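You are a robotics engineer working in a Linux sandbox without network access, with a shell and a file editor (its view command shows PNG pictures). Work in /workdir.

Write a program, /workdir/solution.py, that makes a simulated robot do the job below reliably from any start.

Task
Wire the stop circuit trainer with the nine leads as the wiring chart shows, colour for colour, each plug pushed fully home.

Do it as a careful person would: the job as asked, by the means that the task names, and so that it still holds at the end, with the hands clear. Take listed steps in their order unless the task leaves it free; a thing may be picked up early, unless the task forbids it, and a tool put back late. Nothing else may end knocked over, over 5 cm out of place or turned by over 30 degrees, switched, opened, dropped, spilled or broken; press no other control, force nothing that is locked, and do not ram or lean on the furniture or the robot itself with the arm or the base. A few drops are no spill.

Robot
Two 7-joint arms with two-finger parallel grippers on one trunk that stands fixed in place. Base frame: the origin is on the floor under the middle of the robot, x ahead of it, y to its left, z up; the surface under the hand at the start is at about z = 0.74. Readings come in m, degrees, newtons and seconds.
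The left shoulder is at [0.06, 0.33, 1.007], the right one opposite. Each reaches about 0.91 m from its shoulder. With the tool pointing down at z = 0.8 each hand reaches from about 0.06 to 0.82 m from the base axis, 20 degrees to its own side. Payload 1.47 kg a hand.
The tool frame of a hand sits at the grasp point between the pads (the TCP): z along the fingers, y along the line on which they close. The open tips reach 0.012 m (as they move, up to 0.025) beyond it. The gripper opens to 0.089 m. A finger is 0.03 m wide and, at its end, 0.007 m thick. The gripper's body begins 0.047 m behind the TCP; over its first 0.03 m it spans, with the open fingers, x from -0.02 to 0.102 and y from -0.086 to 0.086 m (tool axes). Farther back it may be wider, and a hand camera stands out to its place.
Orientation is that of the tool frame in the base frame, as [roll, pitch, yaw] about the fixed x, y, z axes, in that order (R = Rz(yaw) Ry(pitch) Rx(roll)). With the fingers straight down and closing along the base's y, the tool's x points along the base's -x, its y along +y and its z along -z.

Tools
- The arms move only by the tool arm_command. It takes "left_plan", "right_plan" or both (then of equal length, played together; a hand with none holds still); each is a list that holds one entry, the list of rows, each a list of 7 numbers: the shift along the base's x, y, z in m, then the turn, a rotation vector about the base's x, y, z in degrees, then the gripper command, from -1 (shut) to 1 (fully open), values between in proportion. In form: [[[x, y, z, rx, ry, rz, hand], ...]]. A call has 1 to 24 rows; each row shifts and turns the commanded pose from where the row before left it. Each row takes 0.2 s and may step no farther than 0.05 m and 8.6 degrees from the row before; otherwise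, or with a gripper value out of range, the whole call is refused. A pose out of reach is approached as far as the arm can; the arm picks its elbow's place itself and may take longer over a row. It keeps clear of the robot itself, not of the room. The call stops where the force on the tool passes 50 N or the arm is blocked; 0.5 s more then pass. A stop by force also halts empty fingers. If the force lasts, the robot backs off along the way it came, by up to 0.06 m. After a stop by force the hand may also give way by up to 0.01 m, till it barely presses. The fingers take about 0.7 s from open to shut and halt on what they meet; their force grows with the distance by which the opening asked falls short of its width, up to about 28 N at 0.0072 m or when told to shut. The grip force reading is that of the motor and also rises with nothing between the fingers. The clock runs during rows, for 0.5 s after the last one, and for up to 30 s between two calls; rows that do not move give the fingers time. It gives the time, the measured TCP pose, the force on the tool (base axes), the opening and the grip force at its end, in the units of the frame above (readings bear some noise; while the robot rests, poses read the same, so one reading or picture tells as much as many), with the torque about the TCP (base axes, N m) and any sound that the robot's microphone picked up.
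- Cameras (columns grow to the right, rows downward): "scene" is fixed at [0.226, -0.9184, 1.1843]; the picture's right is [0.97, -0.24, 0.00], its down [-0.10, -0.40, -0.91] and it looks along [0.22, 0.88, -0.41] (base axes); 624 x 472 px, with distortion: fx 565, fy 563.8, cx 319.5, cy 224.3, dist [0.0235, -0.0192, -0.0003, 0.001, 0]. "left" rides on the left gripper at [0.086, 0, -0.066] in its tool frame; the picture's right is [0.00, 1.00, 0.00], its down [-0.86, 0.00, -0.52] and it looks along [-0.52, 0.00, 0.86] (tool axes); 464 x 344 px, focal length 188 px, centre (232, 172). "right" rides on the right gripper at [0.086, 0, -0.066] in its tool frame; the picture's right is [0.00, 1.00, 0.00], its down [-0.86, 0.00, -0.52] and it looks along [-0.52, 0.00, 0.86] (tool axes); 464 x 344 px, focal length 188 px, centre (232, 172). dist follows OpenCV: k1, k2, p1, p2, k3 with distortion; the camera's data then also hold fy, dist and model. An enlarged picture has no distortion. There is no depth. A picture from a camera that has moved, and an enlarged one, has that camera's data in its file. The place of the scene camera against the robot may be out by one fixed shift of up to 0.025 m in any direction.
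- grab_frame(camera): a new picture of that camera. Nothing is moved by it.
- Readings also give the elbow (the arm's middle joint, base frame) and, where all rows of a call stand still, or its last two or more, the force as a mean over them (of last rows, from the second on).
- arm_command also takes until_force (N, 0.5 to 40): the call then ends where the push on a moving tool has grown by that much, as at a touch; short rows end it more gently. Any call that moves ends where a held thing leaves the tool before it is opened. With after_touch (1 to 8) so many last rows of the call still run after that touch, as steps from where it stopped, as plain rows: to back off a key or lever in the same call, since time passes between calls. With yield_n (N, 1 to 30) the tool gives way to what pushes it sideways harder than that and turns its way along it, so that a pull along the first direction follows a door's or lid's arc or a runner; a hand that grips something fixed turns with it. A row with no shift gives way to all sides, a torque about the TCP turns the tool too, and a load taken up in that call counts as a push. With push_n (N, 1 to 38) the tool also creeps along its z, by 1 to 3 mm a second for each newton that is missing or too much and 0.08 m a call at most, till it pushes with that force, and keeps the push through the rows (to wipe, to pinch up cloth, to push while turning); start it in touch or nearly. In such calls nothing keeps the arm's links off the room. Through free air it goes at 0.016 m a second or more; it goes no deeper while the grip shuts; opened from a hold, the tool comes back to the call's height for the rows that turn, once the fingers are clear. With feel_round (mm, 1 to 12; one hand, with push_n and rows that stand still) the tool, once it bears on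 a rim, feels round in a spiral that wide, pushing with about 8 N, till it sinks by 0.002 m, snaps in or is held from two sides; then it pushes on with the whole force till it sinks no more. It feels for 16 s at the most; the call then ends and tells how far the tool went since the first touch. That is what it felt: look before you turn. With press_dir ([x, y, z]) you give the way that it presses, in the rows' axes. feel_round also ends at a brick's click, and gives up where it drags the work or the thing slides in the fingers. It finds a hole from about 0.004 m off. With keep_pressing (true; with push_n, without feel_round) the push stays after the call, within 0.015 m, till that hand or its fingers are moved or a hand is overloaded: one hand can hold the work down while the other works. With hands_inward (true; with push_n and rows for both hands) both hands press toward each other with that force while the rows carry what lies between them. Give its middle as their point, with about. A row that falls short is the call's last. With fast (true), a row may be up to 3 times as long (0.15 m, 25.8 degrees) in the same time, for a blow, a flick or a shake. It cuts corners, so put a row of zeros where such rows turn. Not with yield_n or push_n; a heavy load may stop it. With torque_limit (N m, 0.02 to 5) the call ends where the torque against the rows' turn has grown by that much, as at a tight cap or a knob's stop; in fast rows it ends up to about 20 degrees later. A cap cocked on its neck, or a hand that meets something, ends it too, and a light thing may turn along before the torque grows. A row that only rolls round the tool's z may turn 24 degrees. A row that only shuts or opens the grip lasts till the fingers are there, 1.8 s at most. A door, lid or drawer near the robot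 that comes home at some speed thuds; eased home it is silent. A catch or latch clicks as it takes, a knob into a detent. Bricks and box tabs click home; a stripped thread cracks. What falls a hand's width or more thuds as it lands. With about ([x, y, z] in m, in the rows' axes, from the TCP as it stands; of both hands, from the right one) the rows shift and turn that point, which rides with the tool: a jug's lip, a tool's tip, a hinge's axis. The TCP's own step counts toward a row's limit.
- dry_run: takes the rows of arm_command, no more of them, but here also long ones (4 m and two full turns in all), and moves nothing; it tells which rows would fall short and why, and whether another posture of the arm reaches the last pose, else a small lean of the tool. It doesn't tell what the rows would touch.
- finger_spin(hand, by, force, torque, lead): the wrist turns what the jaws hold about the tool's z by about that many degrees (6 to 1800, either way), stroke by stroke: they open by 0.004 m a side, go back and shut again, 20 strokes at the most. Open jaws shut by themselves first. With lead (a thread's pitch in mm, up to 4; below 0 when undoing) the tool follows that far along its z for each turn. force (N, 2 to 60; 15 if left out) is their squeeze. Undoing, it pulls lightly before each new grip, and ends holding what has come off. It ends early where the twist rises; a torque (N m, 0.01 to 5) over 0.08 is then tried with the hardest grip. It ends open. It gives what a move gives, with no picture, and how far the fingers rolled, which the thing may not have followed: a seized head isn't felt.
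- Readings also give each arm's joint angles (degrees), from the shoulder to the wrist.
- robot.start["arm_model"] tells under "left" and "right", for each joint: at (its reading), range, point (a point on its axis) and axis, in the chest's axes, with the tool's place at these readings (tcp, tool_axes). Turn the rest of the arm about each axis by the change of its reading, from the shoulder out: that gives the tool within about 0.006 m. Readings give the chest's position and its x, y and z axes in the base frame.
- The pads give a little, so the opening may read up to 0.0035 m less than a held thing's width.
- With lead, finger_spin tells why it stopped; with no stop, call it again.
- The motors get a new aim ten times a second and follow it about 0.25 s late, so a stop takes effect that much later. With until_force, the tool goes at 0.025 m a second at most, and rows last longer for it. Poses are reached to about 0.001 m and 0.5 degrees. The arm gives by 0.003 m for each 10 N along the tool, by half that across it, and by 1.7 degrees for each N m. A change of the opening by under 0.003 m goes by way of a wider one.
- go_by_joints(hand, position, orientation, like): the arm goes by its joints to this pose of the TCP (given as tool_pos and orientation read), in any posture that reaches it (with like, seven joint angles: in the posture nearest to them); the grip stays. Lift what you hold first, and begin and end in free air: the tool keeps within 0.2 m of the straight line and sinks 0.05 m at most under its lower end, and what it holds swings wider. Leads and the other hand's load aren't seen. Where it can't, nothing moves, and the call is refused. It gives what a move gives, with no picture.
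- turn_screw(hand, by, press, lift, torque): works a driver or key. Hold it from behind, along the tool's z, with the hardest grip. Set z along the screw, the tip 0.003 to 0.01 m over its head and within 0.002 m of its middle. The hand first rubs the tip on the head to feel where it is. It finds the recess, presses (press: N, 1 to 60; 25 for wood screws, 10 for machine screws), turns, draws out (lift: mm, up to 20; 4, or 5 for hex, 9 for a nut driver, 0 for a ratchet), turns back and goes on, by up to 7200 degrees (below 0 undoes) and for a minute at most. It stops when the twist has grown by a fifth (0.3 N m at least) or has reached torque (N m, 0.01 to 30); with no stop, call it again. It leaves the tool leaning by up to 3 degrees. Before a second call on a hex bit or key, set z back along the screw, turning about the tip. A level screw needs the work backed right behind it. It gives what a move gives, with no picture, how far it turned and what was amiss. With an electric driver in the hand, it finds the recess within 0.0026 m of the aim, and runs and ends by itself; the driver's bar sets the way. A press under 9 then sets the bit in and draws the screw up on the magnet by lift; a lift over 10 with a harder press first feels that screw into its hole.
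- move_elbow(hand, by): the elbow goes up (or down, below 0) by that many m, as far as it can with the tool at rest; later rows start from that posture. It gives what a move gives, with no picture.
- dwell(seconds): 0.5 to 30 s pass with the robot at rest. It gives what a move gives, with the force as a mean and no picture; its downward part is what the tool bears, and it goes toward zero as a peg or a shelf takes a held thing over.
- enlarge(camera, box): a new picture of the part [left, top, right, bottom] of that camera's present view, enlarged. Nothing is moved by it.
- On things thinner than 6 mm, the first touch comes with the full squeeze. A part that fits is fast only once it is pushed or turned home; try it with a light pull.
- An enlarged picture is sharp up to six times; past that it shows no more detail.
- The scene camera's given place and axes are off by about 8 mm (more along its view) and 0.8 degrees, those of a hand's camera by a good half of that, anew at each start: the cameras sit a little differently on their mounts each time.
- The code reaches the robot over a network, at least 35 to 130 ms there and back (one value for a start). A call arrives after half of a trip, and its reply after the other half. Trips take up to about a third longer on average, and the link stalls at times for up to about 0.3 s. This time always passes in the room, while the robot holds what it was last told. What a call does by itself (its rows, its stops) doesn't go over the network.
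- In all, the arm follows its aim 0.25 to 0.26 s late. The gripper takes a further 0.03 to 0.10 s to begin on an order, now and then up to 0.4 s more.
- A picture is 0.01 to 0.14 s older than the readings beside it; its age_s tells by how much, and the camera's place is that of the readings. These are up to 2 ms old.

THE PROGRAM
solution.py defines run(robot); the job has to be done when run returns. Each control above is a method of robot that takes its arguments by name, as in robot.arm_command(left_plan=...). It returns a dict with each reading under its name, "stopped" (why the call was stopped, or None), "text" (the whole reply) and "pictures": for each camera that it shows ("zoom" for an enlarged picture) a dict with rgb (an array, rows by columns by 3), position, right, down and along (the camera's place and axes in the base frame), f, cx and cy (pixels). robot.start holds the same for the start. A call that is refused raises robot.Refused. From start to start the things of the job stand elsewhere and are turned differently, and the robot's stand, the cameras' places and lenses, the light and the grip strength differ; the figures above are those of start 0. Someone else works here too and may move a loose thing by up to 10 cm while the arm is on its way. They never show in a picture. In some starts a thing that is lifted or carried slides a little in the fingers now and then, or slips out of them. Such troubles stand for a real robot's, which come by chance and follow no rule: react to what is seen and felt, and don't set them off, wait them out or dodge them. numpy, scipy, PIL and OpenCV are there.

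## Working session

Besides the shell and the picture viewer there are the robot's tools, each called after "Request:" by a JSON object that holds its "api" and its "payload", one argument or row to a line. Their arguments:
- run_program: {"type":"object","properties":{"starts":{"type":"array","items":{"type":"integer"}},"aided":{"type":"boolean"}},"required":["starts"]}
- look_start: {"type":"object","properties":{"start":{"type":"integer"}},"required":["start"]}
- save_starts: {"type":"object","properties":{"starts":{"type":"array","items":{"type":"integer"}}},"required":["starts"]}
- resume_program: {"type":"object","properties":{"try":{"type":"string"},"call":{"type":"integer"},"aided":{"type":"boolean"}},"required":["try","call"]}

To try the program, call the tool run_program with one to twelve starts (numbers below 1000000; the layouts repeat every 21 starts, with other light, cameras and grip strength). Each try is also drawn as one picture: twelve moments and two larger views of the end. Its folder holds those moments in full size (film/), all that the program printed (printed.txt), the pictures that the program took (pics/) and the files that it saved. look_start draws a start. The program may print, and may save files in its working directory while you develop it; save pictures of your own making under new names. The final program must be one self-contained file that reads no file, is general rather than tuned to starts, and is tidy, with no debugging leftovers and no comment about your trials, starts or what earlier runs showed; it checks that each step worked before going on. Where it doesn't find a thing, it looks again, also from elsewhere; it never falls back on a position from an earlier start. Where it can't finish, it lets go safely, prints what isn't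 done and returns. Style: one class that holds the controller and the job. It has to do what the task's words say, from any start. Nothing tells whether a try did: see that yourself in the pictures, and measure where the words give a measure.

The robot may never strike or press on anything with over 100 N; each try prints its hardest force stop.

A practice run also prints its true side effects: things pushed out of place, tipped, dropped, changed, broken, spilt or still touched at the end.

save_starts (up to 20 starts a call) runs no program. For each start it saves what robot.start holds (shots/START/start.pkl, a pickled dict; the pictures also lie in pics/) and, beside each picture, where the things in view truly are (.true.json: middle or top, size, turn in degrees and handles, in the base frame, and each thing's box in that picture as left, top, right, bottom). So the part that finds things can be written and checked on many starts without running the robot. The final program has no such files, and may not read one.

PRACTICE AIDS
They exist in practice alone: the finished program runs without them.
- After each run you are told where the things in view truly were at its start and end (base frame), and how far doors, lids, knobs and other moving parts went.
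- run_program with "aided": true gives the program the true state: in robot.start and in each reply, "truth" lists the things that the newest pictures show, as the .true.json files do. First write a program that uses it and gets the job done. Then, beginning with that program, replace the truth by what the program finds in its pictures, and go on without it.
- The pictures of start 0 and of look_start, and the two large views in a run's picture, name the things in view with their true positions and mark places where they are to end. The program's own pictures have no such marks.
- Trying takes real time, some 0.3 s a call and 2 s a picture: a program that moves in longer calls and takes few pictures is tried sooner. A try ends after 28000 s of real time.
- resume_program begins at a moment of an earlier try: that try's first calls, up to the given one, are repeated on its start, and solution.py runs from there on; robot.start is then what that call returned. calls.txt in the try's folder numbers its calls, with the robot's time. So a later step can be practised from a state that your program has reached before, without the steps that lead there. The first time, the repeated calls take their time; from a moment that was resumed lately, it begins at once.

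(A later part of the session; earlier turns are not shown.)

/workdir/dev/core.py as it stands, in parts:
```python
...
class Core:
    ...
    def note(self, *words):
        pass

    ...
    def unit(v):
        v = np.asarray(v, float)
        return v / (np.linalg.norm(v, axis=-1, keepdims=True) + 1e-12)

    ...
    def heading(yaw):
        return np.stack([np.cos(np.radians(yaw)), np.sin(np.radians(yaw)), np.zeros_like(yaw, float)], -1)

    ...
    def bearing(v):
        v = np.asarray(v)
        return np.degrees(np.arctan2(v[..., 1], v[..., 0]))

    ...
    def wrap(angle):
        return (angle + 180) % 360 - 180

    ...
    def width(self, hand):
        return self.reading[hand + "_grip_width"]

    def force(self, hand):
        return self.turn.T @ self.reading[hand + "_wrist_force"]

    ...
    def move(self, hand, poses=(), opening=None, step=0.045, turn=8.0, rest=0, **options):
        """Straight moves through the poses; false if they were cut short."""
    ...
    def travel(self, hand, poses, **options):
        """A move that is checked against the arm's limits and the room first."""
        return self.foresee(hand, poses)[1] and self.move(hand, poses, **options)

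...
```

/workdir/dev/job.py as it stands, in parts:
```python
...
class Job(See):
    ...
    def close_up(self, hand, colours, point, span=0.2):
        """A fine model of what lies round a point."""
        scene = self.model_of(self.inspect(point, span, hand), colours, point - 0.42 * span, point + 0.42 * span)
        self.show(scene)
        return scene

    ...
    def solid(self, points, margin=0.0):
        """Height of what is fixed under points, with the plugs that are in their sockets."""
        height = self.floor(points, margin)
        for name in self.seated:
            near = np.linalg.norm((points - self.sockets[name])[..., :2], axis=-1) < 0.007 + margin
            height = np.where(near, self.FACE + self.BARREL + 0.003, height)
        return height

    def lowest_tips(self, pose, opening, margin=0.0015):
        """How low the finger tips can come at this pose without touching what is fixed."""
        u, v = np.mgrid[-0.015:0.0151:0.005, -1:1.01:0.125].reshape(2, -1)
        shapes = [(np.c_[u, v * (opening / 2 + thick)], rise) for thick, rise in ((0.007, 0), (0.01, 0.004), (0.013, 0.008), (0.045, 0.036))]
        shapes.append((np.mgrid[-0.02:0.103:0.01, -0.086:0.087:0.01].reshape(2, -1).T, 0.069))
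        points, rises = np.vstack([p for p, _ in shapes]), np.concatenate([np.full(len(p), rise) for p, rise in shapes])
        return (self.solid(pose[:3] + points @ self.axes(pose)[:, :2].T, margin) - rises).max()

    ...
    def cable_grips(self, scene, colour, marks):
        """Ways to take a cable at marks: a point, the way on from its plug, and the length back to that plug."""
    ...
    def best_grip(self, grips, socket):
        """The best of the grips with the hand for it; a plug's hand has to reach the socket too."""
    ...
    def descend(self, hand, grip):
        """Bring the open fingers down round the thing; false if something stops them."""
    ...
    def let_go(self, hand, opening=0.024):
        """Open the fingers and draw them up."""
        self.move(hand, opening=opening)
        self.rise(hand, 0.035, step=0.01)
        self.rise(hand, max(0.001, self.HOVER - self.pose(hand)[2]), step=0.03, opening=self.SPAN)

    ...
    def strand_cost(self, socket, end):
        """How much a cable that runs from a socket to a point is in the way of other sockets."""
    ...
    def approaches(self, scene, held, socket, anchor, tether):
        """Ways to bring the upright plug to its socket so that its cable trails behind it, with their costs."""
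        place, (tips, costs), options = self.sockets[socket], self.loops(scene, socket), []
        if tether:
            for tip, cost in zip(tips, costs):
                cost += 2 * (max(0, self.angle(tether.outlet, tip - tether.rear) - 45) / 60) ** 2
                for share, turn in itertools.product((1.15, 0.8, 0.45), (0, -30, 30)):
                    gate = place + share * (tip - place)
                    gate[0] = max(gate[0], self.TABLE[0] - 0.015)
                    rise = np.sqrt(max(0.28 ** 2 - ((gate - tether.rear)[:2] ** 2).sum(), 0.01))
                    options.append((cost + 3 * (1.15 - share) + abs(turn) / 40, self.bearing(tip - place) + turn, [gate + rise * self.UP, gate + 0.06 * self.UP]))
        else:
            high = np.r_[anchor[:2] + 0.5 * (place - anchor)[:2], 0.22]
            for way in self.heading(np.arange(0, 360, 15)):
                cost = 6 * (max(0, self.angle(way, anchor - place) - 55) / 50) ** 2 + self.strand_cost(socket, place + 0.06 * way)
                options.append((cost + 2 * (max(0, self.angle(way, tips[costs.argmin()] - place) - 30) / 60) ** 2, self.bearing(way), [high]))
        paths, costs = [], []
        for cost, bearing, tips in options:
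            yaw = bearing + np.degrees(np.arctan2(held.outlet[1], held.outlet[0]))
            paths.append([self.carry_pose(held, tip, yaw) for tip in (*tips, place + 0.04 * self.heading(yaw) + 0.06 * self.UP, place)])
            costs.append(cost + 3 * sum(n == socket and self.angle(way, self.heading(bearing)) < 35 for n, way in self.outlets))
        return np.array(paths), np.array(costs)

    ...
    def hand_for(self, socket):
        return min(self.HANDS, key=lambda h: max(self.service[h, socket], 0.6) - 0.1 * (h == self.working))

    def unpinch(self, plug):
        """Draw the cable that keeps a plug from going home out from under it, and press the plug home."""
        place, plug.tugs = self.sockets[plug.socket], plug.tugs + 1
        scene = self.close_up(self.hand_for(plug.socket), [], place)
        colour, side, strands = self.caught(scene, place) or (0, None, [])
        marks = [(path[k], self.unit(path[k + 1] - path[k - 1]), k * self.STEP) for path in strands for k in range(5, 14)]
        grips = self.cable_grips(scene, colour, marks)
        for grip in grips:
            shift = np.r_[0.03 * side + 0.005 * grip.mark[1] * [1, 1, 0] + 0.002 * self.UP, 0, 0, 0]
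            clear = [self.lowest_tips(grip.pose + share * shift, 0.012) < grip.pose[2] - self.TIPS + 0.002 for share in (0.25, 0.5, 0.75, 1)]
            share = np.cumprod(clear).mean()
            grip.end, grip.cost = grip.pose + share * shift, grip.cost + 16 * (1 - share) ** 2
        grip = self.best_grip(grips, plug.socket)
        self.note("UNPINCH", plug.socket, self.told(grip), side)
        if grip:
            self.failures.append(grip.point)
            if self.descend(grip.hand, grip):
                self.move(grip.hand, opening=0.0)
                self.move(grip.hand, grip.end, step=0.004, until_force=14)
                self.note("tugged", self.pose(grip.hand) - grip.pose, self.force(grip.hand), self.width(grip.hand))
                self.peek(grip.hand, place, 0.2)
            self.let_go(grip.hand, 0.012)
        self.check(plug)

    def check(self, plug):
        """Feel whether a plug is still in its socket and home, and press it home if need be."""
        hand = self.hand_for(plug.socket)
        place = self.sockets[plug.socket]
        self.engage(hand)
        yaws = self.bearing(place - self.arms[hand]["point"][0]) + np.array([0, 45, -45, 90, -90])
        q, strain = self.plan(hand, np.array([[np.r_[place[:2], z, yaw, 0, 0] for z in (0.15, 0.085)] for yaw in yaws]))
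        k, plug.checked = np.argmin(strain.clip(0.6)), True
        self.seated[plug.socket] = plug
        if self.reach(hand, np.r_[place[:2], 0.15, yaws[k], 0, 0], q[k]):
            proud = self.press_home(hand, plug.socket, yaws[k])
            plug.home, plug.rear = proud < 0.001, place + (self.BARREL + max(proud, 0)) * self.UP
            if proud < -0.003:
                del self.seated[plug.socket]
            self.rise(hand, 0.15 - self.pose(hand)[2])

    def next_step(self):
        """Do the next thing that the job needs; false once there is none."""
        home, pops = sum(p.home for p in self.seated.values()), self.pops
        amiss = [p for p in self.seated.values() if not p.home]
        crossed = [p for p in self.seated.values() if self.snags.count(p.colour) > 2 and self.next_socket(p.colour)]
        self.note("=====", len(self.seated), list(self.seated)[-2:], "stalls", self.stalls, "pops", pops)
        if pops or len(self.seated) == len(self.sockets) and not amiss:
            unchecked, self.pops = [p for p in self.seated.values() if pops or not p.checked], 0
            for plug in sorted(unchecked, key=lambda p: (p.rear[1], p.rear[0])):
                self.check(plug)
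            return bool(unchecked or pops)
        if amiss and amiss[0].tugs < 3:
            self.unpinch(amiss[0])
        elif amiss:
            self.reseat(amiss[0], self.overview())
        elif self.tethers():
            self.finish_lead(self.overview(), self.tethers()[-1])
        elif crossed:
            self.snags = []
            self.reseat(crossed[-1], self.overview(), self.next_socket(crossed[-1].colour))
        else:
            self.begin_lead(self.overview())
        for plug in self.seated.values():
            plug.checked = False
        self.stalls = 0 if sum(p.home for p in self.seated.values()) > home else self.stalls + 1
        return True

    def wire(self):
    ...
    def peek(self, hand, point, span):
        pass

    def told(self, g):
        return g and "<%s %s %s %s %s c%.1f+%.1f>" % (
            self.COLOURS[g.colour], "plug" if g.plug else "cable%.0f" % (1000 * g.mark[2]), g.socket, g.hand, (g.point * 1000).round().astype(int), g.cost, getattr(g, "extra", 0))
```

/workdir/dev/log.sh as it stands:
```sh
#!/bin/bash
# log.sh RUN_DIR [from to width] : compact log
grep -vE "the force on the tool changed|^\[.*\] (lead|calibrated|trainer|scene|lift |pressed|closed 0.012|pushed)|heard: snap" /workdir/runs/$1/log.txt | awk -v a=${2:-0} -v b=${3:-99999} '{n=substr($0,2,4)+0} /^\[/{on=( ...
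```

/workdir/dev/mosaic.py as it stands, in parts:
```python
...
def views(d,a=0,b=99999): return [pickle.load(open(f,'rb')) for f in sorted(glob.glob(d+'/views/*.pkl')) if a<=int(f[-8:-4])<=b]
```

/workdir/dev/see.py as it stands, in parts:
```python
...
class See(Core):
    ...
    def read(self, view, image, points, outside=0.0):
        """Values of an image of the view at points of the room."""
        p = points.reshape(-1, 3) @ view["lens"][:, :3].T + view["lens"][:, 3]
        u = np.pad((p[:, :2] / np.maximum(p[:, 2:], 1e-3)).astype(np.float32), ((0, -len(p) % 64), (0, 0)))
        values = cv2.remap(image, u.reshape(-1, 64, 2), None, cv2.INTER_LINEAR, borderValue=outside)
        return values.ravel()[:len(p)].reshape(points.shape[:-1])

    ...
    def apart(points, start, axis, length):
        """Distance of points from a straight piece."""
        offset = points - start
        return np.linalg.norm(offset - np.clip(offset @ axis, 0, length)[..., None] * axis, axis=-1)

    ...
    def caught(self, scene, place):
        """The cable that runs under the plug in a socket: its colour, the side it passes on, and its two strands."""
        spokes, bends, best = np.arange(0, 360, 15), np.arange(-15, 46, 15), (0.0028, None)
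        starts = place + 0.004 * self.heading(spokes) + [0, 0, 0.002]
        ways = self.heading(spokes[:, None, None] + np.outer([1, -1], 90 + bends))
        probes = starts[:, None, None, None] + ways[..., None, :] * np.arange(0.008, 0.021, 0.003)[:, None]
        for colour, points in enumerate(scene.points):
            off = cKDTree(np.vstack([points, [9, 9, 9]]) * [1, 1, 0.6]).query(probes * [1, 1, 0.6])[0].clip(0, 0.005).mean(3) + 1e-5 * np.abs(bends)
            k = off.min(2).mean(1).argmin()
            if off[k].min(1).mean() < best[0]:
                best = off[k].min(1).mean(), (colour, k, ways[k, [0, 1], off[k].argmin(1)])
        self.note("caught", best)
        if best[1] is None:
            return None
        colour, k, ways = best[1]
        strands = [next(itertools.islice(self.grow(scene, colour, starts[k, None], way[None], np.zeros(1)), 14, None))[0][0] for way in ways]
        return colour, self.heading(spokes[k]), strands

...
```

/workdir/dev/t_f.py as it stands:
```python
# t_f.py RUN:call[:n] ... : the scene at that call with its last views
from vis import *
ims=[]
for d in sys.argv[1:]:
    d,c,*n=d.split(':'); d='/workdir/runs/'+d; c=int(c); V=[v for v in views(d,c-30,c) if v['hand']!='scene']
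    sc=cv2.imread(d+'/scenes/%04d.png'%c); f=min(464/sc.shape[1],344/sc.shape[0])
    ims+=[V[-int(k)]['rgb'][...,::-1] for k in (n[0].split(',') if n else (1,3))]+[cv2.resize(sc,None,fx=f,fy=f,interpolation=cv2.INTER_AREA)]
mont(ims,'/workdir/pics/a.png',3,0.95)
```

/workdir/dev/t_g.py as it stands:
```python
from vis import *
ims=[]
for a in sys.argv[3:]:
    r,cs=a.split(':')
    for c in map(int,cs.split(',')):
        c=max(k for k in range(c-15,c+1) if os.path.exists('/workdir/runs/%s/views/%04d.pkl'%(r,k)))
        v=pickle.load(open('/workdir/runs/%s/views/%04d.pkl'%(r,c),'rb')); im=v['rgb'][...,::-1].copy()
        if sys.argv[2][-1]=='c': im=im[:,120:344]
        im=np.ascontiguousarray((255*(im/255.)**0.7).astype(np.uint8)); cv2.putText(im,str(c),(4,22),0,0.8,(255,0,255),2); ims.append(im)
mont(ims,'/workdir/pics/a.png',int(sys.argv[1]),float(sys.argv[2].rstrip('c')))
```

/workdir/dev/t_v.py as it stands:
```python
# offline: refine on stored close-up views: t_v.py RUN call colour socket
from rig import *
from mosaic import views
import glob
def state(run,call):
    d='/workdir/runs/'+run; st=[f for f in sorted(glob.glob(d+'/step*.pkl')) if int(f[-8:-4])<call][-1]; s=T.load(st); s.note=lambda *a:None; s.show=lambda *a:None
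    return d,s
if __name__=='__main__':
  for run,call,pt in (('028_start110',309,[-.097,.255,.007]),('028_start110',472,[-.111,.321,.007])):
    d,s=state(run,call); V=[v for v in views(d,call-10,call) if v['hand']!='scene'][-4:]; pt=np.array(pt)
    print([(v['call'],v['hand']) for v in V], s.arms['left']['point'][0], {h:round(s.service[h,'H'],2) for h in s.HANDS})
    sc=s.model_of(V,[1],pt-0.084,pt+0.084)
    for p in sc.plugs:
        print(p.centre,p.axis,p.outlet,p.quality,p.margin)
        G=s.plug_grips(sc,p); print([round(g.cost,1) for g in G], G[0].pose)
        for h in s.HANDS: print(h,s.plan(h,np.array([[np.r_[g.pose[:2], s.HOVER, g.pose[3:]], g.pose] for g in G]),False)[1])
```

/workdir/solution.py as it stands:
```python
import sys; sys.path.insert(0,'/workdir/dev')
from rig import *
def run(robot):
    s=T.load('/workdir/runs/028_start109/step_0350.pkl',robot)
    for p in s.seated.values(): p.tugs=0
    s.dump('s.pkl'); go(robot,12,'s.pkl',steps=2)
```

View /workdir/pics/a.png

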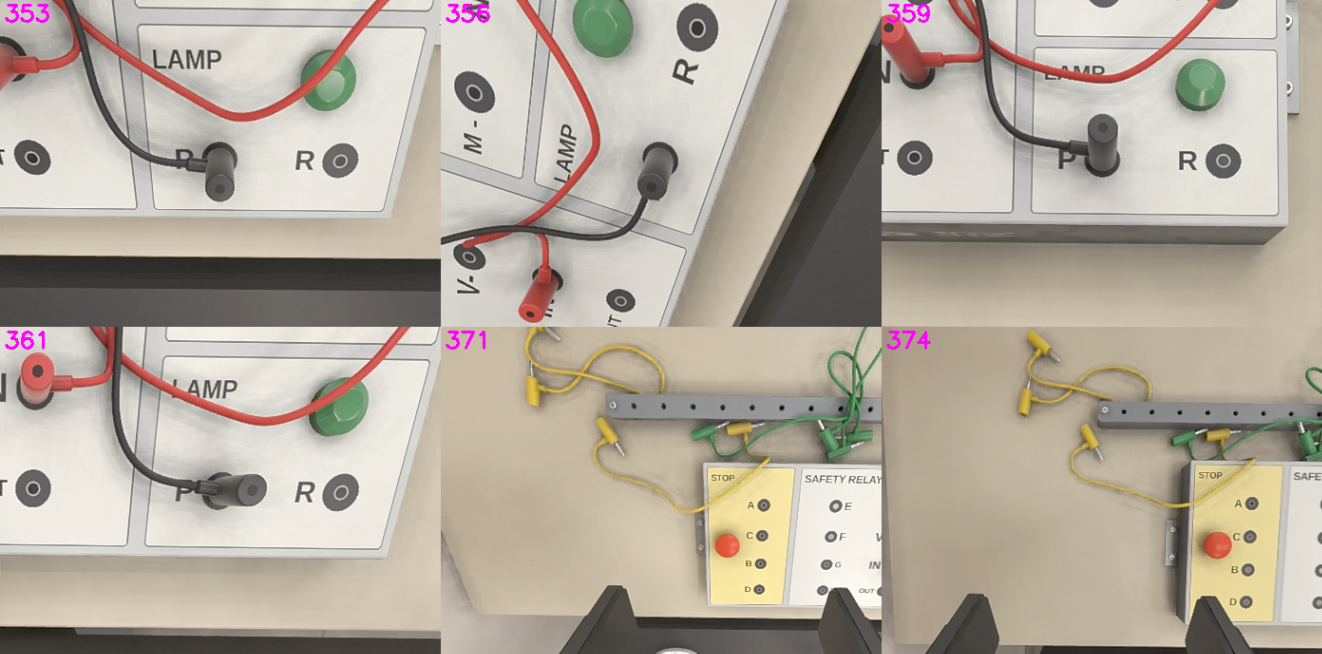

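```bash
cd /workdir/dev; rm -f ../pics/a.png; python t_g.py 3 0.95 029_start109:434,436,438,441,459; ls ../runs/029_start109; grep -E "^\[ *4[45]" ../runs/029_start109/log.txt | cut -c1-200
```

```text
calls.txt
end.pkl
film
film.png
log.txt
pics
printed.txt
s.pkl
scenes
solution.py
step_0350.pkl
step_0368.pkl
views
[ 440  786.7    21]   cmd left 15 {'until_force': 2} [-0.1058 -0.0831  0.093  36.6496 -1.3     0.2   ] w 0.0122 F [-0.6  0.5  0.4]  ["stopped in row 11 (left hand): the force on the tool changed by as
[ 440  786.7    21] touch [-0.0002 -0.0013 -0.0013] [-0.5996  0.5005  0.4   ]
[ 441  787.7    21] hold [-11.5   0.1  10.6] angle [0.6 0.2] tip [-11.    0.2  58.6] 0.65 [0.  0.  0.  0.  0.3]
[ 444  791.9    21] entered [ 0.0003 -0.0001 -0.0058] [-0.5999  0.1005  3.    ]
[ 445  794.0    21]   cmd left 8 {'until_force': 8} [-0.1112 -0.0781  0.0783 36.6496 -0.2    -0.3   ] w 0.0122 F [ 2.4 -1.2 -2.8]  ["stopped in row 8 (left hand): the force on the tool changed by as m
[ 445  794.0    21] pushed [ 0.0001 -0.0002 -0.0149] [ 2.3989 -1.2021 -2.8   ]
[ 450  801.2    21]   cmd left 13 {'until_force': 2} [-0.1202 -0.0848  0.0927 36.6496 -0.3    -0.2   ] w 0.0 F [ 0.7 -0.2  0.8]  ["stopped in row 12 (left hand): the force on the tool changed by as mu
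[ 451  803.1    21]   cmd left 13 {'until_force': 19} [-0.1202 -0.0859  0.0911 36.6496 -0.3     0.1   ] w 0.0 F [ 0.6 -0.2  1. ]  ['heard: snap', "stopped in row 7 (left hand): the force on the tool c
[ 451  803.1    21] pressed [ -0.0002  -0.0009   0.0009 359.9895  -0.3      0.1   ] [ 0.5998 -0.2005  1.    ]
[ 453  805.6    21]   cmd left 5 {'until_force': 2} [-0.1201 -0.0852  0.0911 36.6496  0.2     0.    ] w 0.0 F [-0.1 -0.4  0.3]  ["stopped in row 5 (left hand): the force on the tool changed by as much
[ 454  807.8    21]   cmd left 12 {'until_force': 28} [-0.1192 -0.0865  0.092  36.6496  0.2     0.    ] w 0.0 F [0.9 1.3 3.5]  ["stopped in row 8 (left hand): the force on the tool changed by as much 
[ 454  807.8    21] pressed [  0.0008  -0.0015   0.0018 359.9895   0.2      0.    ] [0.9011 1.2992 3.5   ]
[ 456  810.3    21]   cmd left 6 {'until_force': 2} [-0.1201 -0.0856  0.0926 36.6496  0.2     0.    ] w 0.0 F [0.7 0.2 0. ]  ["stopped in row 5 (left hand): the force on the tool changed by as much as
[ 456  810.3    21] proud OUT 0.0024022598127932393
[ 459  812.1    21] RESULT second OUT True
```

View /workdir/pics/a.png

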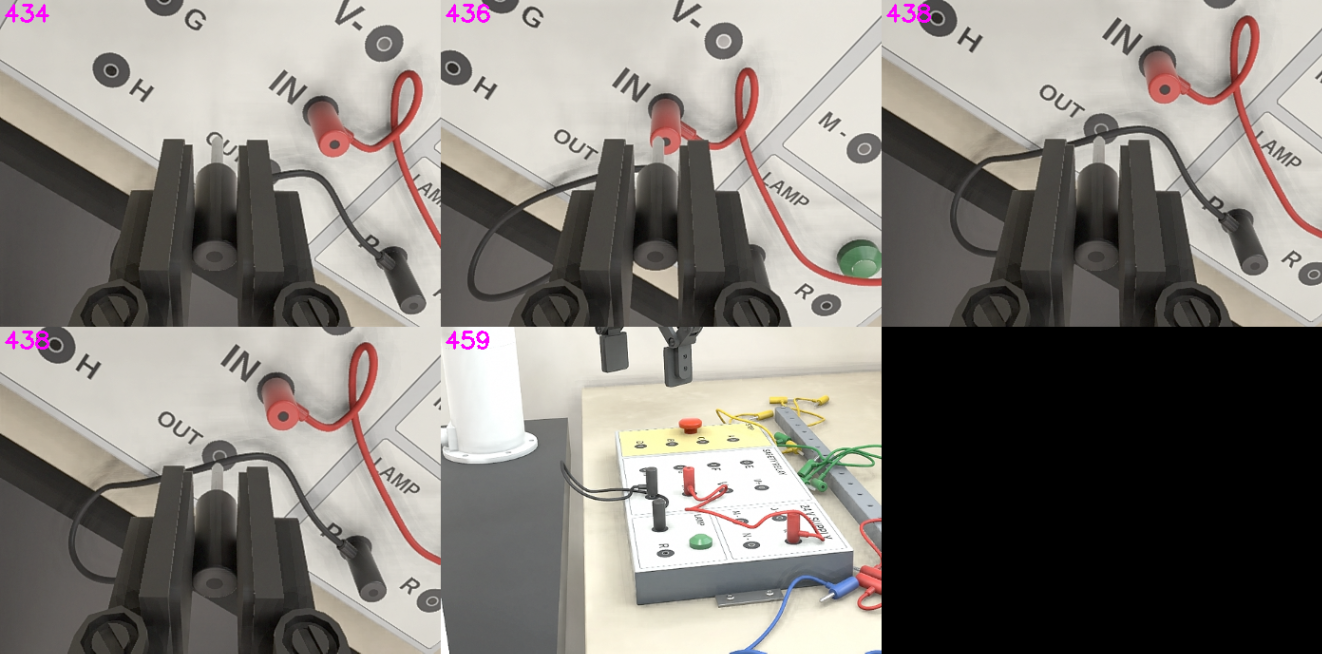

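```bash
cd /workdir; sed -i 's/steps=2/steps=4/' solution.py; sed -i 's/go(robot,12/go(robot,7/' solution.py; cat solution.py | tail -1
```

```text
    s.dump('s.pkl'); go(robot,7,'s.pkl',steps=4)
```

Request:
{"api": "resume_program", "payload": {
  "try": "028_start109",
  "call": 350
}}

```text
start 109: the program ran to its end; ended at 912 s after 182 calls; force stops 0; side effects: none; picture: runs/030_start109/film.png
truly, at the start (base frame, m): yellow lead middle [0.528, 0.392, 0.746]; yellow plug middle [0.514, 0.467, 0.746], turned -99.0 degrees; yellow plug middle [0.568, 0.45, 0.746], turned 169.0 degrees; yellow lead middle [0.41, 0.293, 0.764]; yellow plug middle [0.455, 0.39, 0.746], turned -61.0 degrees; yellow plug middle [0.467, 0.217, 0.746], turned 8.0 degrees; green lead middle [0.519, 0.168, 0.758]; green plug middle [0.45, 0.177, 0.747], turned 2.0 degrees; green plug middle [0.439, 0.073, 0.764], turned -33.0 degrees; green lead middle [0.5, 0.17, 0.76]; green plug middle [0.478, 0.113, 0.768], turned -49.0 degrees; green plug middle [0.465, 0.266, 0.746], turned 6.0 degrees; black lead middle [0.491, 0.263, 0.756]; black plug middle [0.393, 0.291, 0.746], turned 97.0 degrees; black plug middle [0.479, 0.328, 0.768], turned -77.0 degrees; blue lead middle [0.356, -0.258, 0.751]
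truly, at the end (base frame, m): yellow lead middle [0.528, 0.392, 0.746]; yellow plug middle [0.514, 0.467, 0.746], turned -97.0 degrees; yellow plug middle [0.568, 0.45, 0.746], turned 162.0 degrees; yellow lead middle [0.41, 0.293, 0.764]; yellow plug middle [0.455, 0.39, 0.746], turned -61.0 degrees; yellow plug middle [0.467, 0.218, 0.746], turned 9.0 degrees; green lead middle [0.539, 0.089, 0.773]; green plug middle [0.467, 0.121, 0.76], turned -12.0 degrees; green plug middle [0.451, 0.094, 0.748], turned -158.0 degrees; green lead middle [0.487, 0.147, 0.762]; green plug middle [0.465, 0.089, 0.75], turned -5.0 degrees; green plug middle [0.464, 0.261, 0.745], turned 20.0 degrees; black lead middle [0.222, 0.029, 0.787]; black plug middle [0.256, 0.02, 0.784], turned 85.0 degrees; black plug middle [0.262, -0.061, 0.781], turned -33.0 degrees; blue lead middle [0.356, -0.258, 0.751]
4 seated; wall min 7 cpu 20
```

```bash
cd /workdir; dev/log.sh 030_start109 420 9999 190
```

```text
420 descended [.0006 -.0005 .0002 -.0508 .2 . ] [-.1 .0001 -1.2 ] False
423 spot [.16 -.11 . ] .0122
424 station 5 (place=([.05 , -.155, . ]), yaw=0, cost=(3.1))
428 pivoted True [3.3 .0971 -.6 ] .012
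432 approach (([-.2 , -.08, .35, -321.5, 9. , . ]), (0.4), (0.4))
439 cover 0 [0, 0, 0, 11, 77] 435
439 hold [-12.9 . 10.9] angle [1.7 .2] tip [-11.4 .2 58.9] .64 [. . . . .3]
441 touch [-.0008 -.0011 -.0008] [.2996 -.5003 .4 ]
442 hold [-11.9 -. 10.2] angle [1.5 .5] tip [-10.6 .4 58.1] .64 [. . . . .3]
445 entered [.0004 -.0001 -.0058] [-.2991 1.0 .3 ]
457 proud OUT .0019
460 RESULT second OUT True
460 ===== 4 ['P', 'OUT'] stalls 1 pops 0
469 caught ((0.0011), (4, np.int64(2), ([[-.7071, .7071, . ],
 [.5 , -.866 , . ]])))
469 UNPINCH OUT <black cable60 OUT left [-116 -139 42] c1.9+0.0> [.866 .5 . ]
476 descended [.0002 .0002 -.0014 -.1786 .1 -. ] [-.4003 -.2996 .1 ] False
478 tugged [.0087 .0012 -.0001 -.6786 .3 . ] [-2.7 -6.7 .3 ] .0023
492 proud OUT .0020
494 ===== 4 ['P', 'OUT'] stalls 2 pops 0
505 caught ((0.0011), (4, np.int64(2), ([[-.7071, .7071, . ],
 [.5 , -.866 , . ]])))
505 UNPINCH OUT <black cable40 OUT left [-107 -121 38] c2.3+0.0> [.866 .5 . ]
512 descended [.0006 -.0002 -.0001 .1496 -.2 . ] [-.4001 -.0996 -.3 ] False
514 tugged [.0099 -.0016 .003 -.9504 .6 -.5 ] [-4.9 -3.8 -.6 ] .0026
528 proud OUT .0019
```

```bash
cd /workdir/dev; grep -E "^\[ *(47[6-9]|51[2-6]) " ../runs/030_start109/log.txt | cut -c1-230; rm -f ../pics/a.png; python t_g.py 3 0.95 030_start109:464,467,469,479,505,515
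```

```text
[ 476  831.4    18] descended [ 0.0002  0.0002 -0.0014 -0.1786  0.1    -0.    ] [-0.4003 -0.2996  0.1   ] False
[ 478  834.3    18]   cmd left 7 {'until_force': 14} [  -0.1078   -0.1378    0.0618 -106.1504    0.3       0.    ] w 0.0023 F [-2.7 -6.8  0.3]  ["stopped in row 6 (left hand): the force on the tool changed by as much as was asked;
[ 478  834.3    18] tugged [ 0.0087  0.0012 -0.0001 -0.6786  0.3     0.    ] [-2.706  -6.7976  0.3   ] 0.0023
[ 512  881.2    20] descended [ 0.0006 -0.0002 -0.0001  0.1496 -0.2     0.    ] [-0.4001 -0.0996 -0.3   ] False
[ 514  884.1    20]   cmd left 7 {'until_force': 14} [ -0.0966  -0.1222   0.0636 -95.9504   0.6     -0.5   ] w 0.0026 F [-4.9 -3.9 -0.6]  ["stopped in row 7 (left hand): the force on the tool changed by as much as was asked; the c
[ 514  884.1    20] tugged [ 0.0099 -0.0016  0.003  -0.9504  0.6    -0.5   ] [-4.9034 -3.8957 -0.6   ] 0.0026
```

View /workdir/pics/a.png

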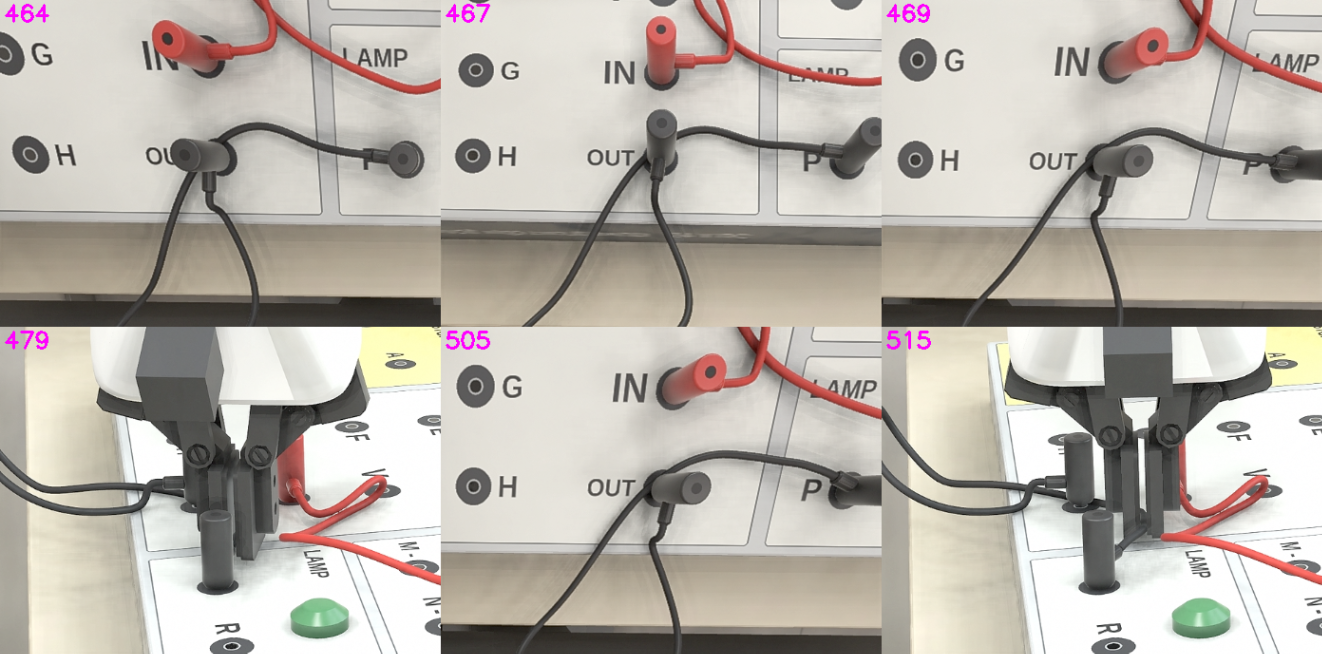

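```bash
cd /workdir/dev; python - <<'EOF'
def sub(s,a,b):
    assert s.count(a)==1,(s.count(a),a)
    return s.replace(a,b)
def between(s,a,b,new):
    i=s.index(a); j=s.index(b,i); return s[:i]+new+s[j:]
s=open('job.py').read()
s=between(s,'    def unpinch(self','    def check(self','''    def peel(self, grip, place, side, strand):
        """Poses that swing a grip on a caught cable round the plug to the side it passes on, and the angle they fall short by."""
        pinch = place + 0.004 * side
        offset = (grip.pose[:3] - pinch) * [1, 1, 0]
        angle = self.wrap(self.bearing(side) - self.bearing(offset))
        ends = [p.rear + self.OUTLET * p.axis + 0.015 * p.outlet for p in self.seated.values() if p.colour == grip.colour]
        ends = np.array([grip.point * [1, 1, 0] + 9 * self.UP] + [end for end in ends if np.linalg.norm(strand[8:] - end, axis=1).min() < 0.015])
        poses, short = [], abs(angle) - 30
        for share in np.linspace(0.125, 1, 8):
            turn = share * np.sign(angle) * max(0, abs(angle) - 30)
            point = pinch + (np.linalg.norm(offset) + 0.014 * share ** 2) * self.heading(self.bearing(offset) + turn)
            pose = np.r_[point[:2], grip.pose[2] + 0.002, grip.pose[3] + 0.7 * turn, 0, 0]
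            taut = np.linalg.norm(ends - point, axis=1) > np.linalg.norm(ends - grip.point, axis=1) + 0.008
            if taut.any() or self.lowest_tips(pose, 0.003) > pose[2] - self.TIPS:
                break
            poses, short = poses + [pose], abs(angle) - 30 - abs(turn)
        return poses, short

    def unpinch(self, plug):
        """Draw the cable that keeps a plug from going home out from under it, and press the plug home."""
        place, grips = self.sockets[plug.socket], []
        scene = self.close_up(self.hand_for(plug.socket), [], place)
        colour, side, strands = self.caught(scene, place) or (0, None, [])
        for strand in strands:
            marks = [(strand[k], self.unit(strand[k + 1] - strand[k - 1]), k * self.STEP) for k in range(5, 13)]
            for grip in self.cable_grips(scene, colour, marks):
                grip.path, short = self.peel(grip, place, side, strand)
                grip.cost += (short / 15) ** 2 + 4 * sum(self.angle(grip.point - place, p - place) < 60 for p in plug.tugs)
                grips += [grip] * bool(grip.path)
        grip = self.best_grip(grips, plug.socket)
        self.note("UNPINCH", plug.socket, self.told(grip), side, grip and (len(grip.path), grip.path[-1]))
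        plug.tugs += [grip.point] if grip else [place] * 2
        if grip:
            if self.descend(grip.hand, grip):
                self.move(grip.hand, opening=0.0)
                self.travel(grip.hand, grip.path, step=0.004, until_force=25)
                self.note("tugged", self.pose(grip.hand), self.force(grip.hand), self.width(grip.hand))
                self.peek(grip.hand, place, 0.2)
            self.let_go(grip.hand, max(0.011, self.width(grip.hand) + 0.005))
        self.check(plug)

''')
s=sub(s,'tugs=0,','tugs=[],')
s=sub(s,'amiss[0].tugs < 3','len(amiss[0].tugs) < 3')
s=sub(s,'self.strand_cost(socket, place + 0.06 * way)','self.strand_cost(socket, place + 0.1 * way)')
open('job.py','w').write(s)
s=open('see.py').read()
s=sub(s,'np.zeros(1)), 14, None)','np.zeros(1)), 15, None)')
open('see.py','w').write(s)
EOF
cat > t_y.py <<'EOF'
from t_v import *
d,s=state('030_start109',469); s.note=print
for p in s.seated.values(): p.tugs=[]
V=[v for v in views(d,460,469)]; s.inspect=lambda *a:V; s.descend=lambda *a:False; s.let_go=s.check=lambda *a:None
for k in range(3): s.unpinch(s.seated['OUT'])
EOF
python t_y.py; sed -i 's/p.tugs=0/p.tugs=[]/' ../solution.py
```

```text
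Traceback (most recent call last):
  File "/workdir/dev/t_y.py", line 5, in <module>
    for k in range(3): s.unpinch(s.seated['OUT'])
                       ~~~~~~~~~^^^^^^^^^^^^^^^^^
  File "/workdir/dev/job.py", line 824, in unpinch
    scene = self.close_up(self.hand_for(plug.socket), [], place)
  File "/workdir/dev/job.py", line 40, in close_up
    scene = self.model_of(self.inspect(point, span, hand), colours, point - 0.42 * span, point + 0.42 * span)
  File "/workdir/dev/job.py", line 45, in model_of
    scene = self.carve(views, low, high)
  File "/workdir/dev/see.py", line 167, in carve
    for view in map(self.study, views):
                ~~~^^^^^^^^^^^^^^^^^^^
  File "/workdir/dev/see.py", line 60, in study
    rgb = cv2.GaussianBlur(view["rgb"] * self.balance[view["hand"]], (0, 0), 0.5) + 4
                                         ~~~~~~~~~~~~^^^^^^^^^^^^^^
KeyError: 'scene'
```

```bash
cd /workdir/dev; sed -i "s/views(d,460,469)\]/views(d,460,469) if v['hand']!='scene']/" t_y.py; python t_y.py
```

```text
caught (np.float64(0.0011002834041863856), (4, np.int64(2), array([[-0.7071,  0.7071,  0.    ],
       [ 0.5   , -0.866 ,  0.    ]])))
UNPINCH OUT <black cable40 OUT left [-148  -59   37] c2.9+0.0> [0.866 0.5   0.   ] (8, array([ -0.0899,  -0.0369,   0.0626, 102.248 ,   0.    ,   0.    ]))
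caught (np.float64(0.0011002834041863856), (4, np.int64(2), array([[-0.7071,  0.7071,  0.    ],
       [ 0.5   , -0.866 ,  0.    ]])))
UNPINCH OUT <black cable40 OUT left [-148  -59   37] c6.9+0.0> [0.866 0.5   0.   ] (8, array([ -0.0899,  -0.0369,   0.0626, 102.248 ,   0.    ,   0.    ]))
caught (np.float64(0.0011002834041863856), (4, np.int64(2), array([[-0.7071,  0.7071,  0.    ],
       [ 0.5   , -0.866 ,  0.    ]])))
UNPINCH OUT <black cable40 OUT left [-148  -59   37] c10.9+0.0> [0.866 0.5   0.   ] (8, array([ -0.0899,  -0.0369,   0.0626, 102.248 ,   0.    ,   0.    ]))
```

Request:
{"api": "resume_program", "payload": {
  "try": "028_start109",
  "call": 350
}}

```text
start 109: the program ran to its end; ended at 898 s after 172 calls; force stops 0; side effects: none; picture: runs/031_start109/film.png
truly, at the start (base frame, m): yellow lead middle [0.528, 0.392, 0.746]; yellow plug middle [0.514, 0.467, 0.746], turned -99.0 degrees; yellow plug middle [0.568, 0.45, 0.746], turned 169.0 degrees; yellow lead middle [0.41, 0.293, 0.764]; yellow plug middle [0.455, 0.39, 0.746], turned -61.0 degrees; yellow plug middle [0.467, 0.217, 0.746], turned 8.0 degrees; green lead middle [0.519, 0.168, 0.758]; green plug middle [0.45, 0.177, 0.747], turned 2.0 degrees; green plug middle [0.439, 0.073, 0.764], turned -33.0 degrees; green lead middle [0.5, 0.17, 0.76]; green plug middle [0.478, 0.113, 0.768], turned -49.0 degrees; green plug middle [0.465, 0.266, 0.746], turned 6.0 degrees; black lead middle [0.491, 0.263, 0.756]; black plug middle [0.393, 0.291, 0.746], turned 97.0 degrees; black plug middle [0.479, 0.328, 0.768], turned -77.0 degrees; blue lead middle [0.356, -0.258, 0.751]
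truly, at the end (base frame, m): yellow lead middle [0.528, 0.392, 0.746]; yellow plug middle [0.514, 0.467, 0.746], turned -97.0 degrees; yellow plug middle [0.568, 0.45, 0.746], turned 162.0 degrees; yellow lead middle [0.41, 0.293, 0.764]; yellow plug middle [0.455, 0.39, 0.746], turned -61.0 degrees; yellow plug middle [0.467, 0.218, 0.746], turned 9.0 degrees; green lead middle [0.539, 0.089, 0.773]; green plug middle [0.467, 0.121, 0.76], turned -12.0 degrees; green plug middle [0.451, 0.094, 0.748], turned -158.0 degrees; green lead middle [0.487, 0.147, 0.762]; green plug middle [0.465, 0.089, 0.75], turned -5.0 degrees; green plug middle [0.464, 0.261, 0.745], turned 20.0 degrees; black lead middle [0.215, 0.025, 0.783]; black plug middle [0.255, 0.02, 0.784], turned 89.0 degrees; black plug middle [0.26, -0.061, 0.781], turned -6.0 degrees; blue lead middle [0.356, -0.258, 0.751]
4 seated; wall min 7 cpu 20
```

```bash
cd /workdir; dev/log.sh 031_start109 430 9999 190; grep -E "until_force': 25" runs/031_start109/log.txt | cut -c1-230
```

```text
431 approach (([-.2 , -.08, .36, -322.8, 9. , . ]), (0.4), (0.4))
438 cover 0 [0, 0, 0, 15, 60] 434
438 hold [-3.1 .1 22. ] angle [-10.6 .2] tip [-12. .3 69.2] .66 [. . . . .3]
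440 touch [.0002 -.0011 -.0009] [-1.7 -.0985 -.4 ]
441 hold [-2.3 .2 21.2] angle [-10.8 .1] tip [-11.3 .2 68.4] .66 [. . . . .3]
444 entered [.0002 .0002 -.0061] [-.1999 .1002 .4 ]
456 proud OUT .0022
459 RESULT second OUT True
459 ===== 4 ['P', 'OUT'] stalls 1 pops 0
468 caught ((0.0012), (4, np.int64(4), ([[-.866 , .5 , . ],
 [.7071, -.7071, . ]])))
468 UNPINCH OUT <black cable35 OUT left [-147 -63 37] c4.1+0.0> [.5 .866 . ] (8, ([-.118 , -.0327, .0626, 289.7 , . , . ]))
473 descended [.0001 -.0007 .0102 -360.0504 .2 . ] [-1.5 .7014 2.4 ] True
486 proud OUT .0021
488 ===== 4 ['P', 'OUT'] stalls 2 pops 0
499 caught ((0.0011), (4, np.int64(4), ([[-.866 , .5 , . ],
 [.7071, -.7071, . ]])))
499 UNPINCH OUT <black cable35 OUT left [-147 -63 37] c8.1+0.0> [.5 .866 . ] (8, ([-.118 , -.0327, .0626, 289.7 , . , . ]))
504 descended [-.0001 . .0093 -359.8 -.1 -.2 ] [.2006 .6998 .3 ] True
517 proud OUT .0020
```

```bash
cd /workdir/dev; rm -f ../pics/a.png; python t_f.py 031_start109:468:1,2,3,4,1
```

```text
(no output)
```

View /workdir/pics/a.png

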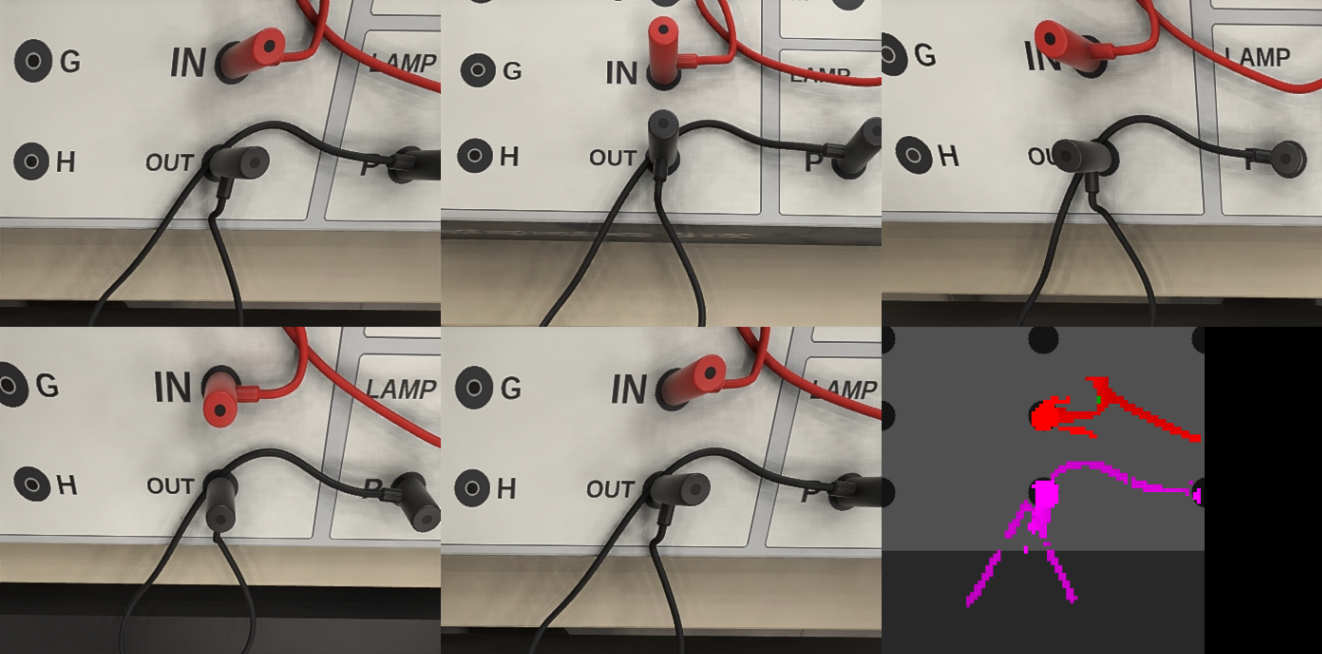

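```bash
cd /workdir/dev; python - <<'EOF'
def sub(s,a,b):
    assert s.count(a)==1,(s.count(a),a)
    return s.replace(a,b)
s=open('job.py').read()
s=sub(s,'''        for name in self.seated:
            near = np.linalg.norm((points - self.sockets[name])[..., :2], axis=-1) < 0.007 + margin
            height = np.where(near, self.FACE + self.BARREL + 0.003, height)
''','''        for plug in self.seated.values():
            offset = (points - plug.rear) * [1, 1, 0]
            height = np.maximum(height, (self.FACE + 0.013) * (self.apart(offset, 0, plug.outlet, 0.021) < 0.004 + margin))
            height = np.maximum(height, (self.FACE + self.BARREL + 0.003) * (np.linalg.norm(offset, axis=-1) < 0.007 + margin))
''')
s=sub(s,'''        plug.tugs += [grip.point] if grip else [place] * 2
        if grip:
''','''        plug.tugs += [grip.point] if grip else [place] * 2
        if grip:
            self.failures.append(grip.point)
''')
s=sub(s,'len(amiss[0].tugs) < 3','len(amiss[0].tugs) < 4')
s=sub(s,"grip.cost += (short / 15) ** 2 + 4 * sum","grip.cost += (short / 15) ** 2 + 2 * sum")
s=sub(s,"for k in range(5, 13)]","for k in range(5, 15)]")
open('job.py','w').write(s)
EOF
sed -i "s/030_start109/031_start109/; s/469/468/g; s/460/459/" t_y.py; python t_y.py | grep UNP
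```

```text
UNPINCH OUT <black cable50 OUT left [-111 -125   39] c45.5+0.0> [0.5   0.866 0.   ] (1, array([  -0.101 ,   -0.1227,    0.0626, -109.052 ,    0.    ,    0.    ]))
UNPINCH OUT <black cable50 OUT left [-111 -125   39] c54.5+0.0> [0.5   0.866 0.   ] (1, array([  -0.101 ,   -0.1227,    0.0626, -109.052 ,    0.    ,    0.    ]))
UNPINCH OUT <black cable50 OUT left [-111 -125   39] c63.5+0.0> [0.5   0.866 0.   ] (1, array([  -0.101 ,   -0.1227,    0.0626, -109.052 ,    0.    ,    0.    ]))
```

Request:
{"api": "resume_program", "payload": {
  "try": "028_start109",
  "call": 350
}}

```text
start 109: the program ran to its end; ended at 925 s after 172 calls; force stops 0; side effects: none; picture: runs/032_start109/film.png
truly, at the start (base frame, m): yellow lead middle [0.528, 0.392, 0.746]; yellow plug middle [0.514, 0.467, 0.746], turned -99.0 degrees; yellow plug middle [0.568, 0.45, 0.746], turned 169.0 degrees; yellow lead middle [0.41, 0.293, 0.764]; yellow plug middle [0.455, 0.39, 0.746], turned -61.0 degrees; yellow plug middle [0.467, 0.217, 0.746], turned 8.0 degrees; green lead middle [0.519, 0.168, 0.758]; green plug middle [0.45, 0.177, 0.747], turned 2.0 degrees; green plug middle [0.439, 0.073, 0.764], turned -33.0 degrees; green lead middle [0.5, 0.17, 0.76]; green plug middle [0.478, 0.113, 0.768], turned -49.0 degrees; green plug middle [0.465, 0.266, 0.746], turned 6.0 degrees; black lead middle [0.491, 0.263, 0.756]; black plug middle [0.393, 0.291, 0.746], turned 97.0 degrees; black plug middle [0.479, 0.328, 0.768], turned -77.0 degrees; blue lead middle [0.356, -0.258, 0.751]
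truly, at the end (base frame, m): yellow lead middle [0.262, 0.303, 0.783]; yellow plug middle [0.296, 0.197, 0.781], turned 69.0 degrees; yellow plug middle [0.248, 0.313, 0.746], turned -153.0 degrees; yellow lead middle [0.41, 0.293, 0.764]; yellow plug middle [0.455, 0.39, 0.746], turned -61.0 degrees; yellow plug middle [0.467, 0.218, 0.746], turned 9.0 degrees; green lead middle [0.539, 0.089, 0.773]; green plug middle [0.467, 0.121, 0.76], turned -12.0 degrees; green plug middle [0.451, 0.094, 0.748], turned -158.0 degrees; green lead middle [0.487, 0.147, 0.762]; green plug middle [0.465, 0.089, 0.75], turned -5.0 degrees; green plug middle [0.464, 0.261, 0.745], turned 20.0 degrees; black lead middle [0.217, 0.029, 0.787]; black plug middle [0.256, 0.021, 0.782], turned 80.0 degrees; black plug middle [0.26, -0.061, 0.781], turned -6.0 degrees; blue lead middle [0.356, -0.258, 0.751]
5 seated; wall min 8 cpu 22
```

```bash
cd /workdir; dev/log.sh 032_start109 440 9999 190; grep -E "until_force': 25" runs/032_start109/log.txt | cut -c1-230
```

```text
440 touch [.0003 -.0011 -.0011] [-.2002 -.1998 .8 ]
441 hold [-8.3 -.1 13.8] angle [-3.3 . ] tip [-11. -. 61.7] .67 [. . . . .3]
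445 entered [-.0002 .0001 -.0056] [1.7 .1985 3.7 ]
457 proud OUT .0007
460 RESULT second OUT True
460 ===== 4 ['P', 'OUT'] stalls 0 pops 0
460 choices <yellow plug B left [126 367 5] c10.4+5.2> <red cable67 J left [78 -195 24] c3.5+13.6> <yellow cable97 B left [167 284 4] c5.1+12.2> <blue cable68 R right [16 -440 7] c4.8+14.8>
471 refined <yellow plug B left [126 367 6] c5.6+0.0>
477 descended [.0006 .0003 .0001 .0575 .1 . ] [-.0004 -.5 . ] False
486 spot [-.03 .36 . ] .0123
488 station 0 (place=([-.09 , .165, . ]), yaw=90, cost=(1.7))
492 pivoted True [-.1977 2.6 -.5 ] .0119
495 approach (([-.05, .23, .29, 59.6, 9. , . ]), (4.2), (4.0))
502 cover 0 [2, 0, 0, 0, 0] 498
502 hold [-12. -. 10.4] angle [1.8 .1] tip [-10.6 .1 58.4] .77 [1. . . . .3]
504 touch [. .0002 . ] [.3991 -1.0 .9 ]
505 hold [-12.1 -. 10.4] angle [1.7 .1] tip [-10.6 .1 58.4] .77 [1. . . . .3]
507 entered [.0001 -.0003 -.0056] [-.9997 .3009 1.9 ]
516 proud B -.0006
519 RESULT plug B True
```

```bash
cd /workdir/runs; for r in 028_start1*; do echo -n "$r: "; grep -B1 "\] proud" $r/log.txt | awk '/cmd/{h=substr($0,index($0,"cmd")+4,1); match($0,/F \[[^]]*\]/); f=substr($0,RSTART+3,RLENGTH-4); n=split(f,a," "); fz=a[n]} /proud/{if($NF>-0.5) printf "%s%s %.1f(%.1f) ", h,$(NF-1),$NF*1000,fz}'; echo; done; grep -h "pressed" 028_start10[5-7]/log.txt | cut -c20-130 | head -12; grep -h -m1 "until_force': 2}" 028_start105/log.txt | cut -c100-400
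```

```text
028_start105: rK -0.6(-0.5) rIN -0.6(1.0) rR -0.6(1.3) rN -0.7(-0.1) rJ -0.6(0.8) rV+ -0.5(0.3) rP -0.7(0.3) 
028_start106: rR -1.0(0.3) rN -1.1(0.0) rK -0.8(-0.4) rIN -0.8(0.8) lD -0.8(0.5) 
028_start107: lD -0.7(0.5) lH -0.9(-0.4) rR -0.7(-0.1) rN -0.7(0.8) rK -0.7(-0.2) 
028_start108: rP 0.5(0.6) rOUT -2.3(1.3) lB -1.0(0.5) rB -2.3(-0.2) lB -1.0(1.2) rB -2.2(0.6) 
028_start109: lK -0.6(0.4) rIN -0.3(0.7) lP 2.0(0.3) rP -0.3(0.7) lOUT -0.6(0.3) 
028_start110: rD -1.0(-0.4) lD -0.6(0.8) rD -1.0(0.2) 
028_start111: rR -0.3(-0.6) rN -0.2(0.3) rK -0.3(0.5) lK -0.8(0.0) rIN -0.3(-0.2) 
028_start112: lD -0.2(-0.1) lD -0.1(0.1) lH -0.3(0.4) lP -0.1(0.2) 
 pressed [ 0.001   0.0012 -0.0004  0.2196 -0.1     0.2   ] [0.2 0.7 0.6]
 pressed [ 0.0015  0.0003 -0.0004 -0.1693  0.4    -0.1   ] [ 0.2 -0.  -0.3]
 pressed [ 0.0005  0.0001 -0.0007  0.3258  0.1    -0.1   ] [ 0.2 -0.2  1.7]
 pressed [ 0.0008 -0.0004 -0.0004 -0.286   0.1     0.1   ] [-0.8 -0.7  0.4]
 pressed [ 0.0006 -0.     -0.0005 -0.0262 -0.1     0.    ] [-0.4 -0.6  1.2]
 pressed [ 0.0012  0.0004 -0.0006  0.153  -0.1    -0.2   ] [-1.1 -0.4  1.6]
 pressed [ 0.001   0.001  -0.0006 -0.2492 -0.     -0.1   ] [ 0.   1.  -0.1]
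 pressed [ 0.0014  0.0006 -0.001   0.2097 -0.2     0.2   ] [ 0.2997 -0.3003  0.4   ]
 pressed [ 0.0014  0.0013 -0.0009  0.1474  0.4     0.    ] [ 0.5992 -0.9005  0.    ]
 pressed [  0.0008   0.0006  -0.0008 360.1754   0.       0.    ] [-0.0993  0.8001  0.    ]
 pressed [  0.0011   0.0011   0.003  359.9796  -0.3      0.    ] [0.3005 0.5997 0.8   ]
 pressed [  0.0013   0.0015  -0.0009 359.9796  -0.       0.    ] [-0.3004 -0.3997  0.    ]
.6       0.1   ] w 0.0119 F [-0.2  0.1 -0.1]  ["stopped in row 9 (right hand): the force on the tool changed by as much as was asked; the commanded pose now lies on the row's line, as far along as the tool got"]
```

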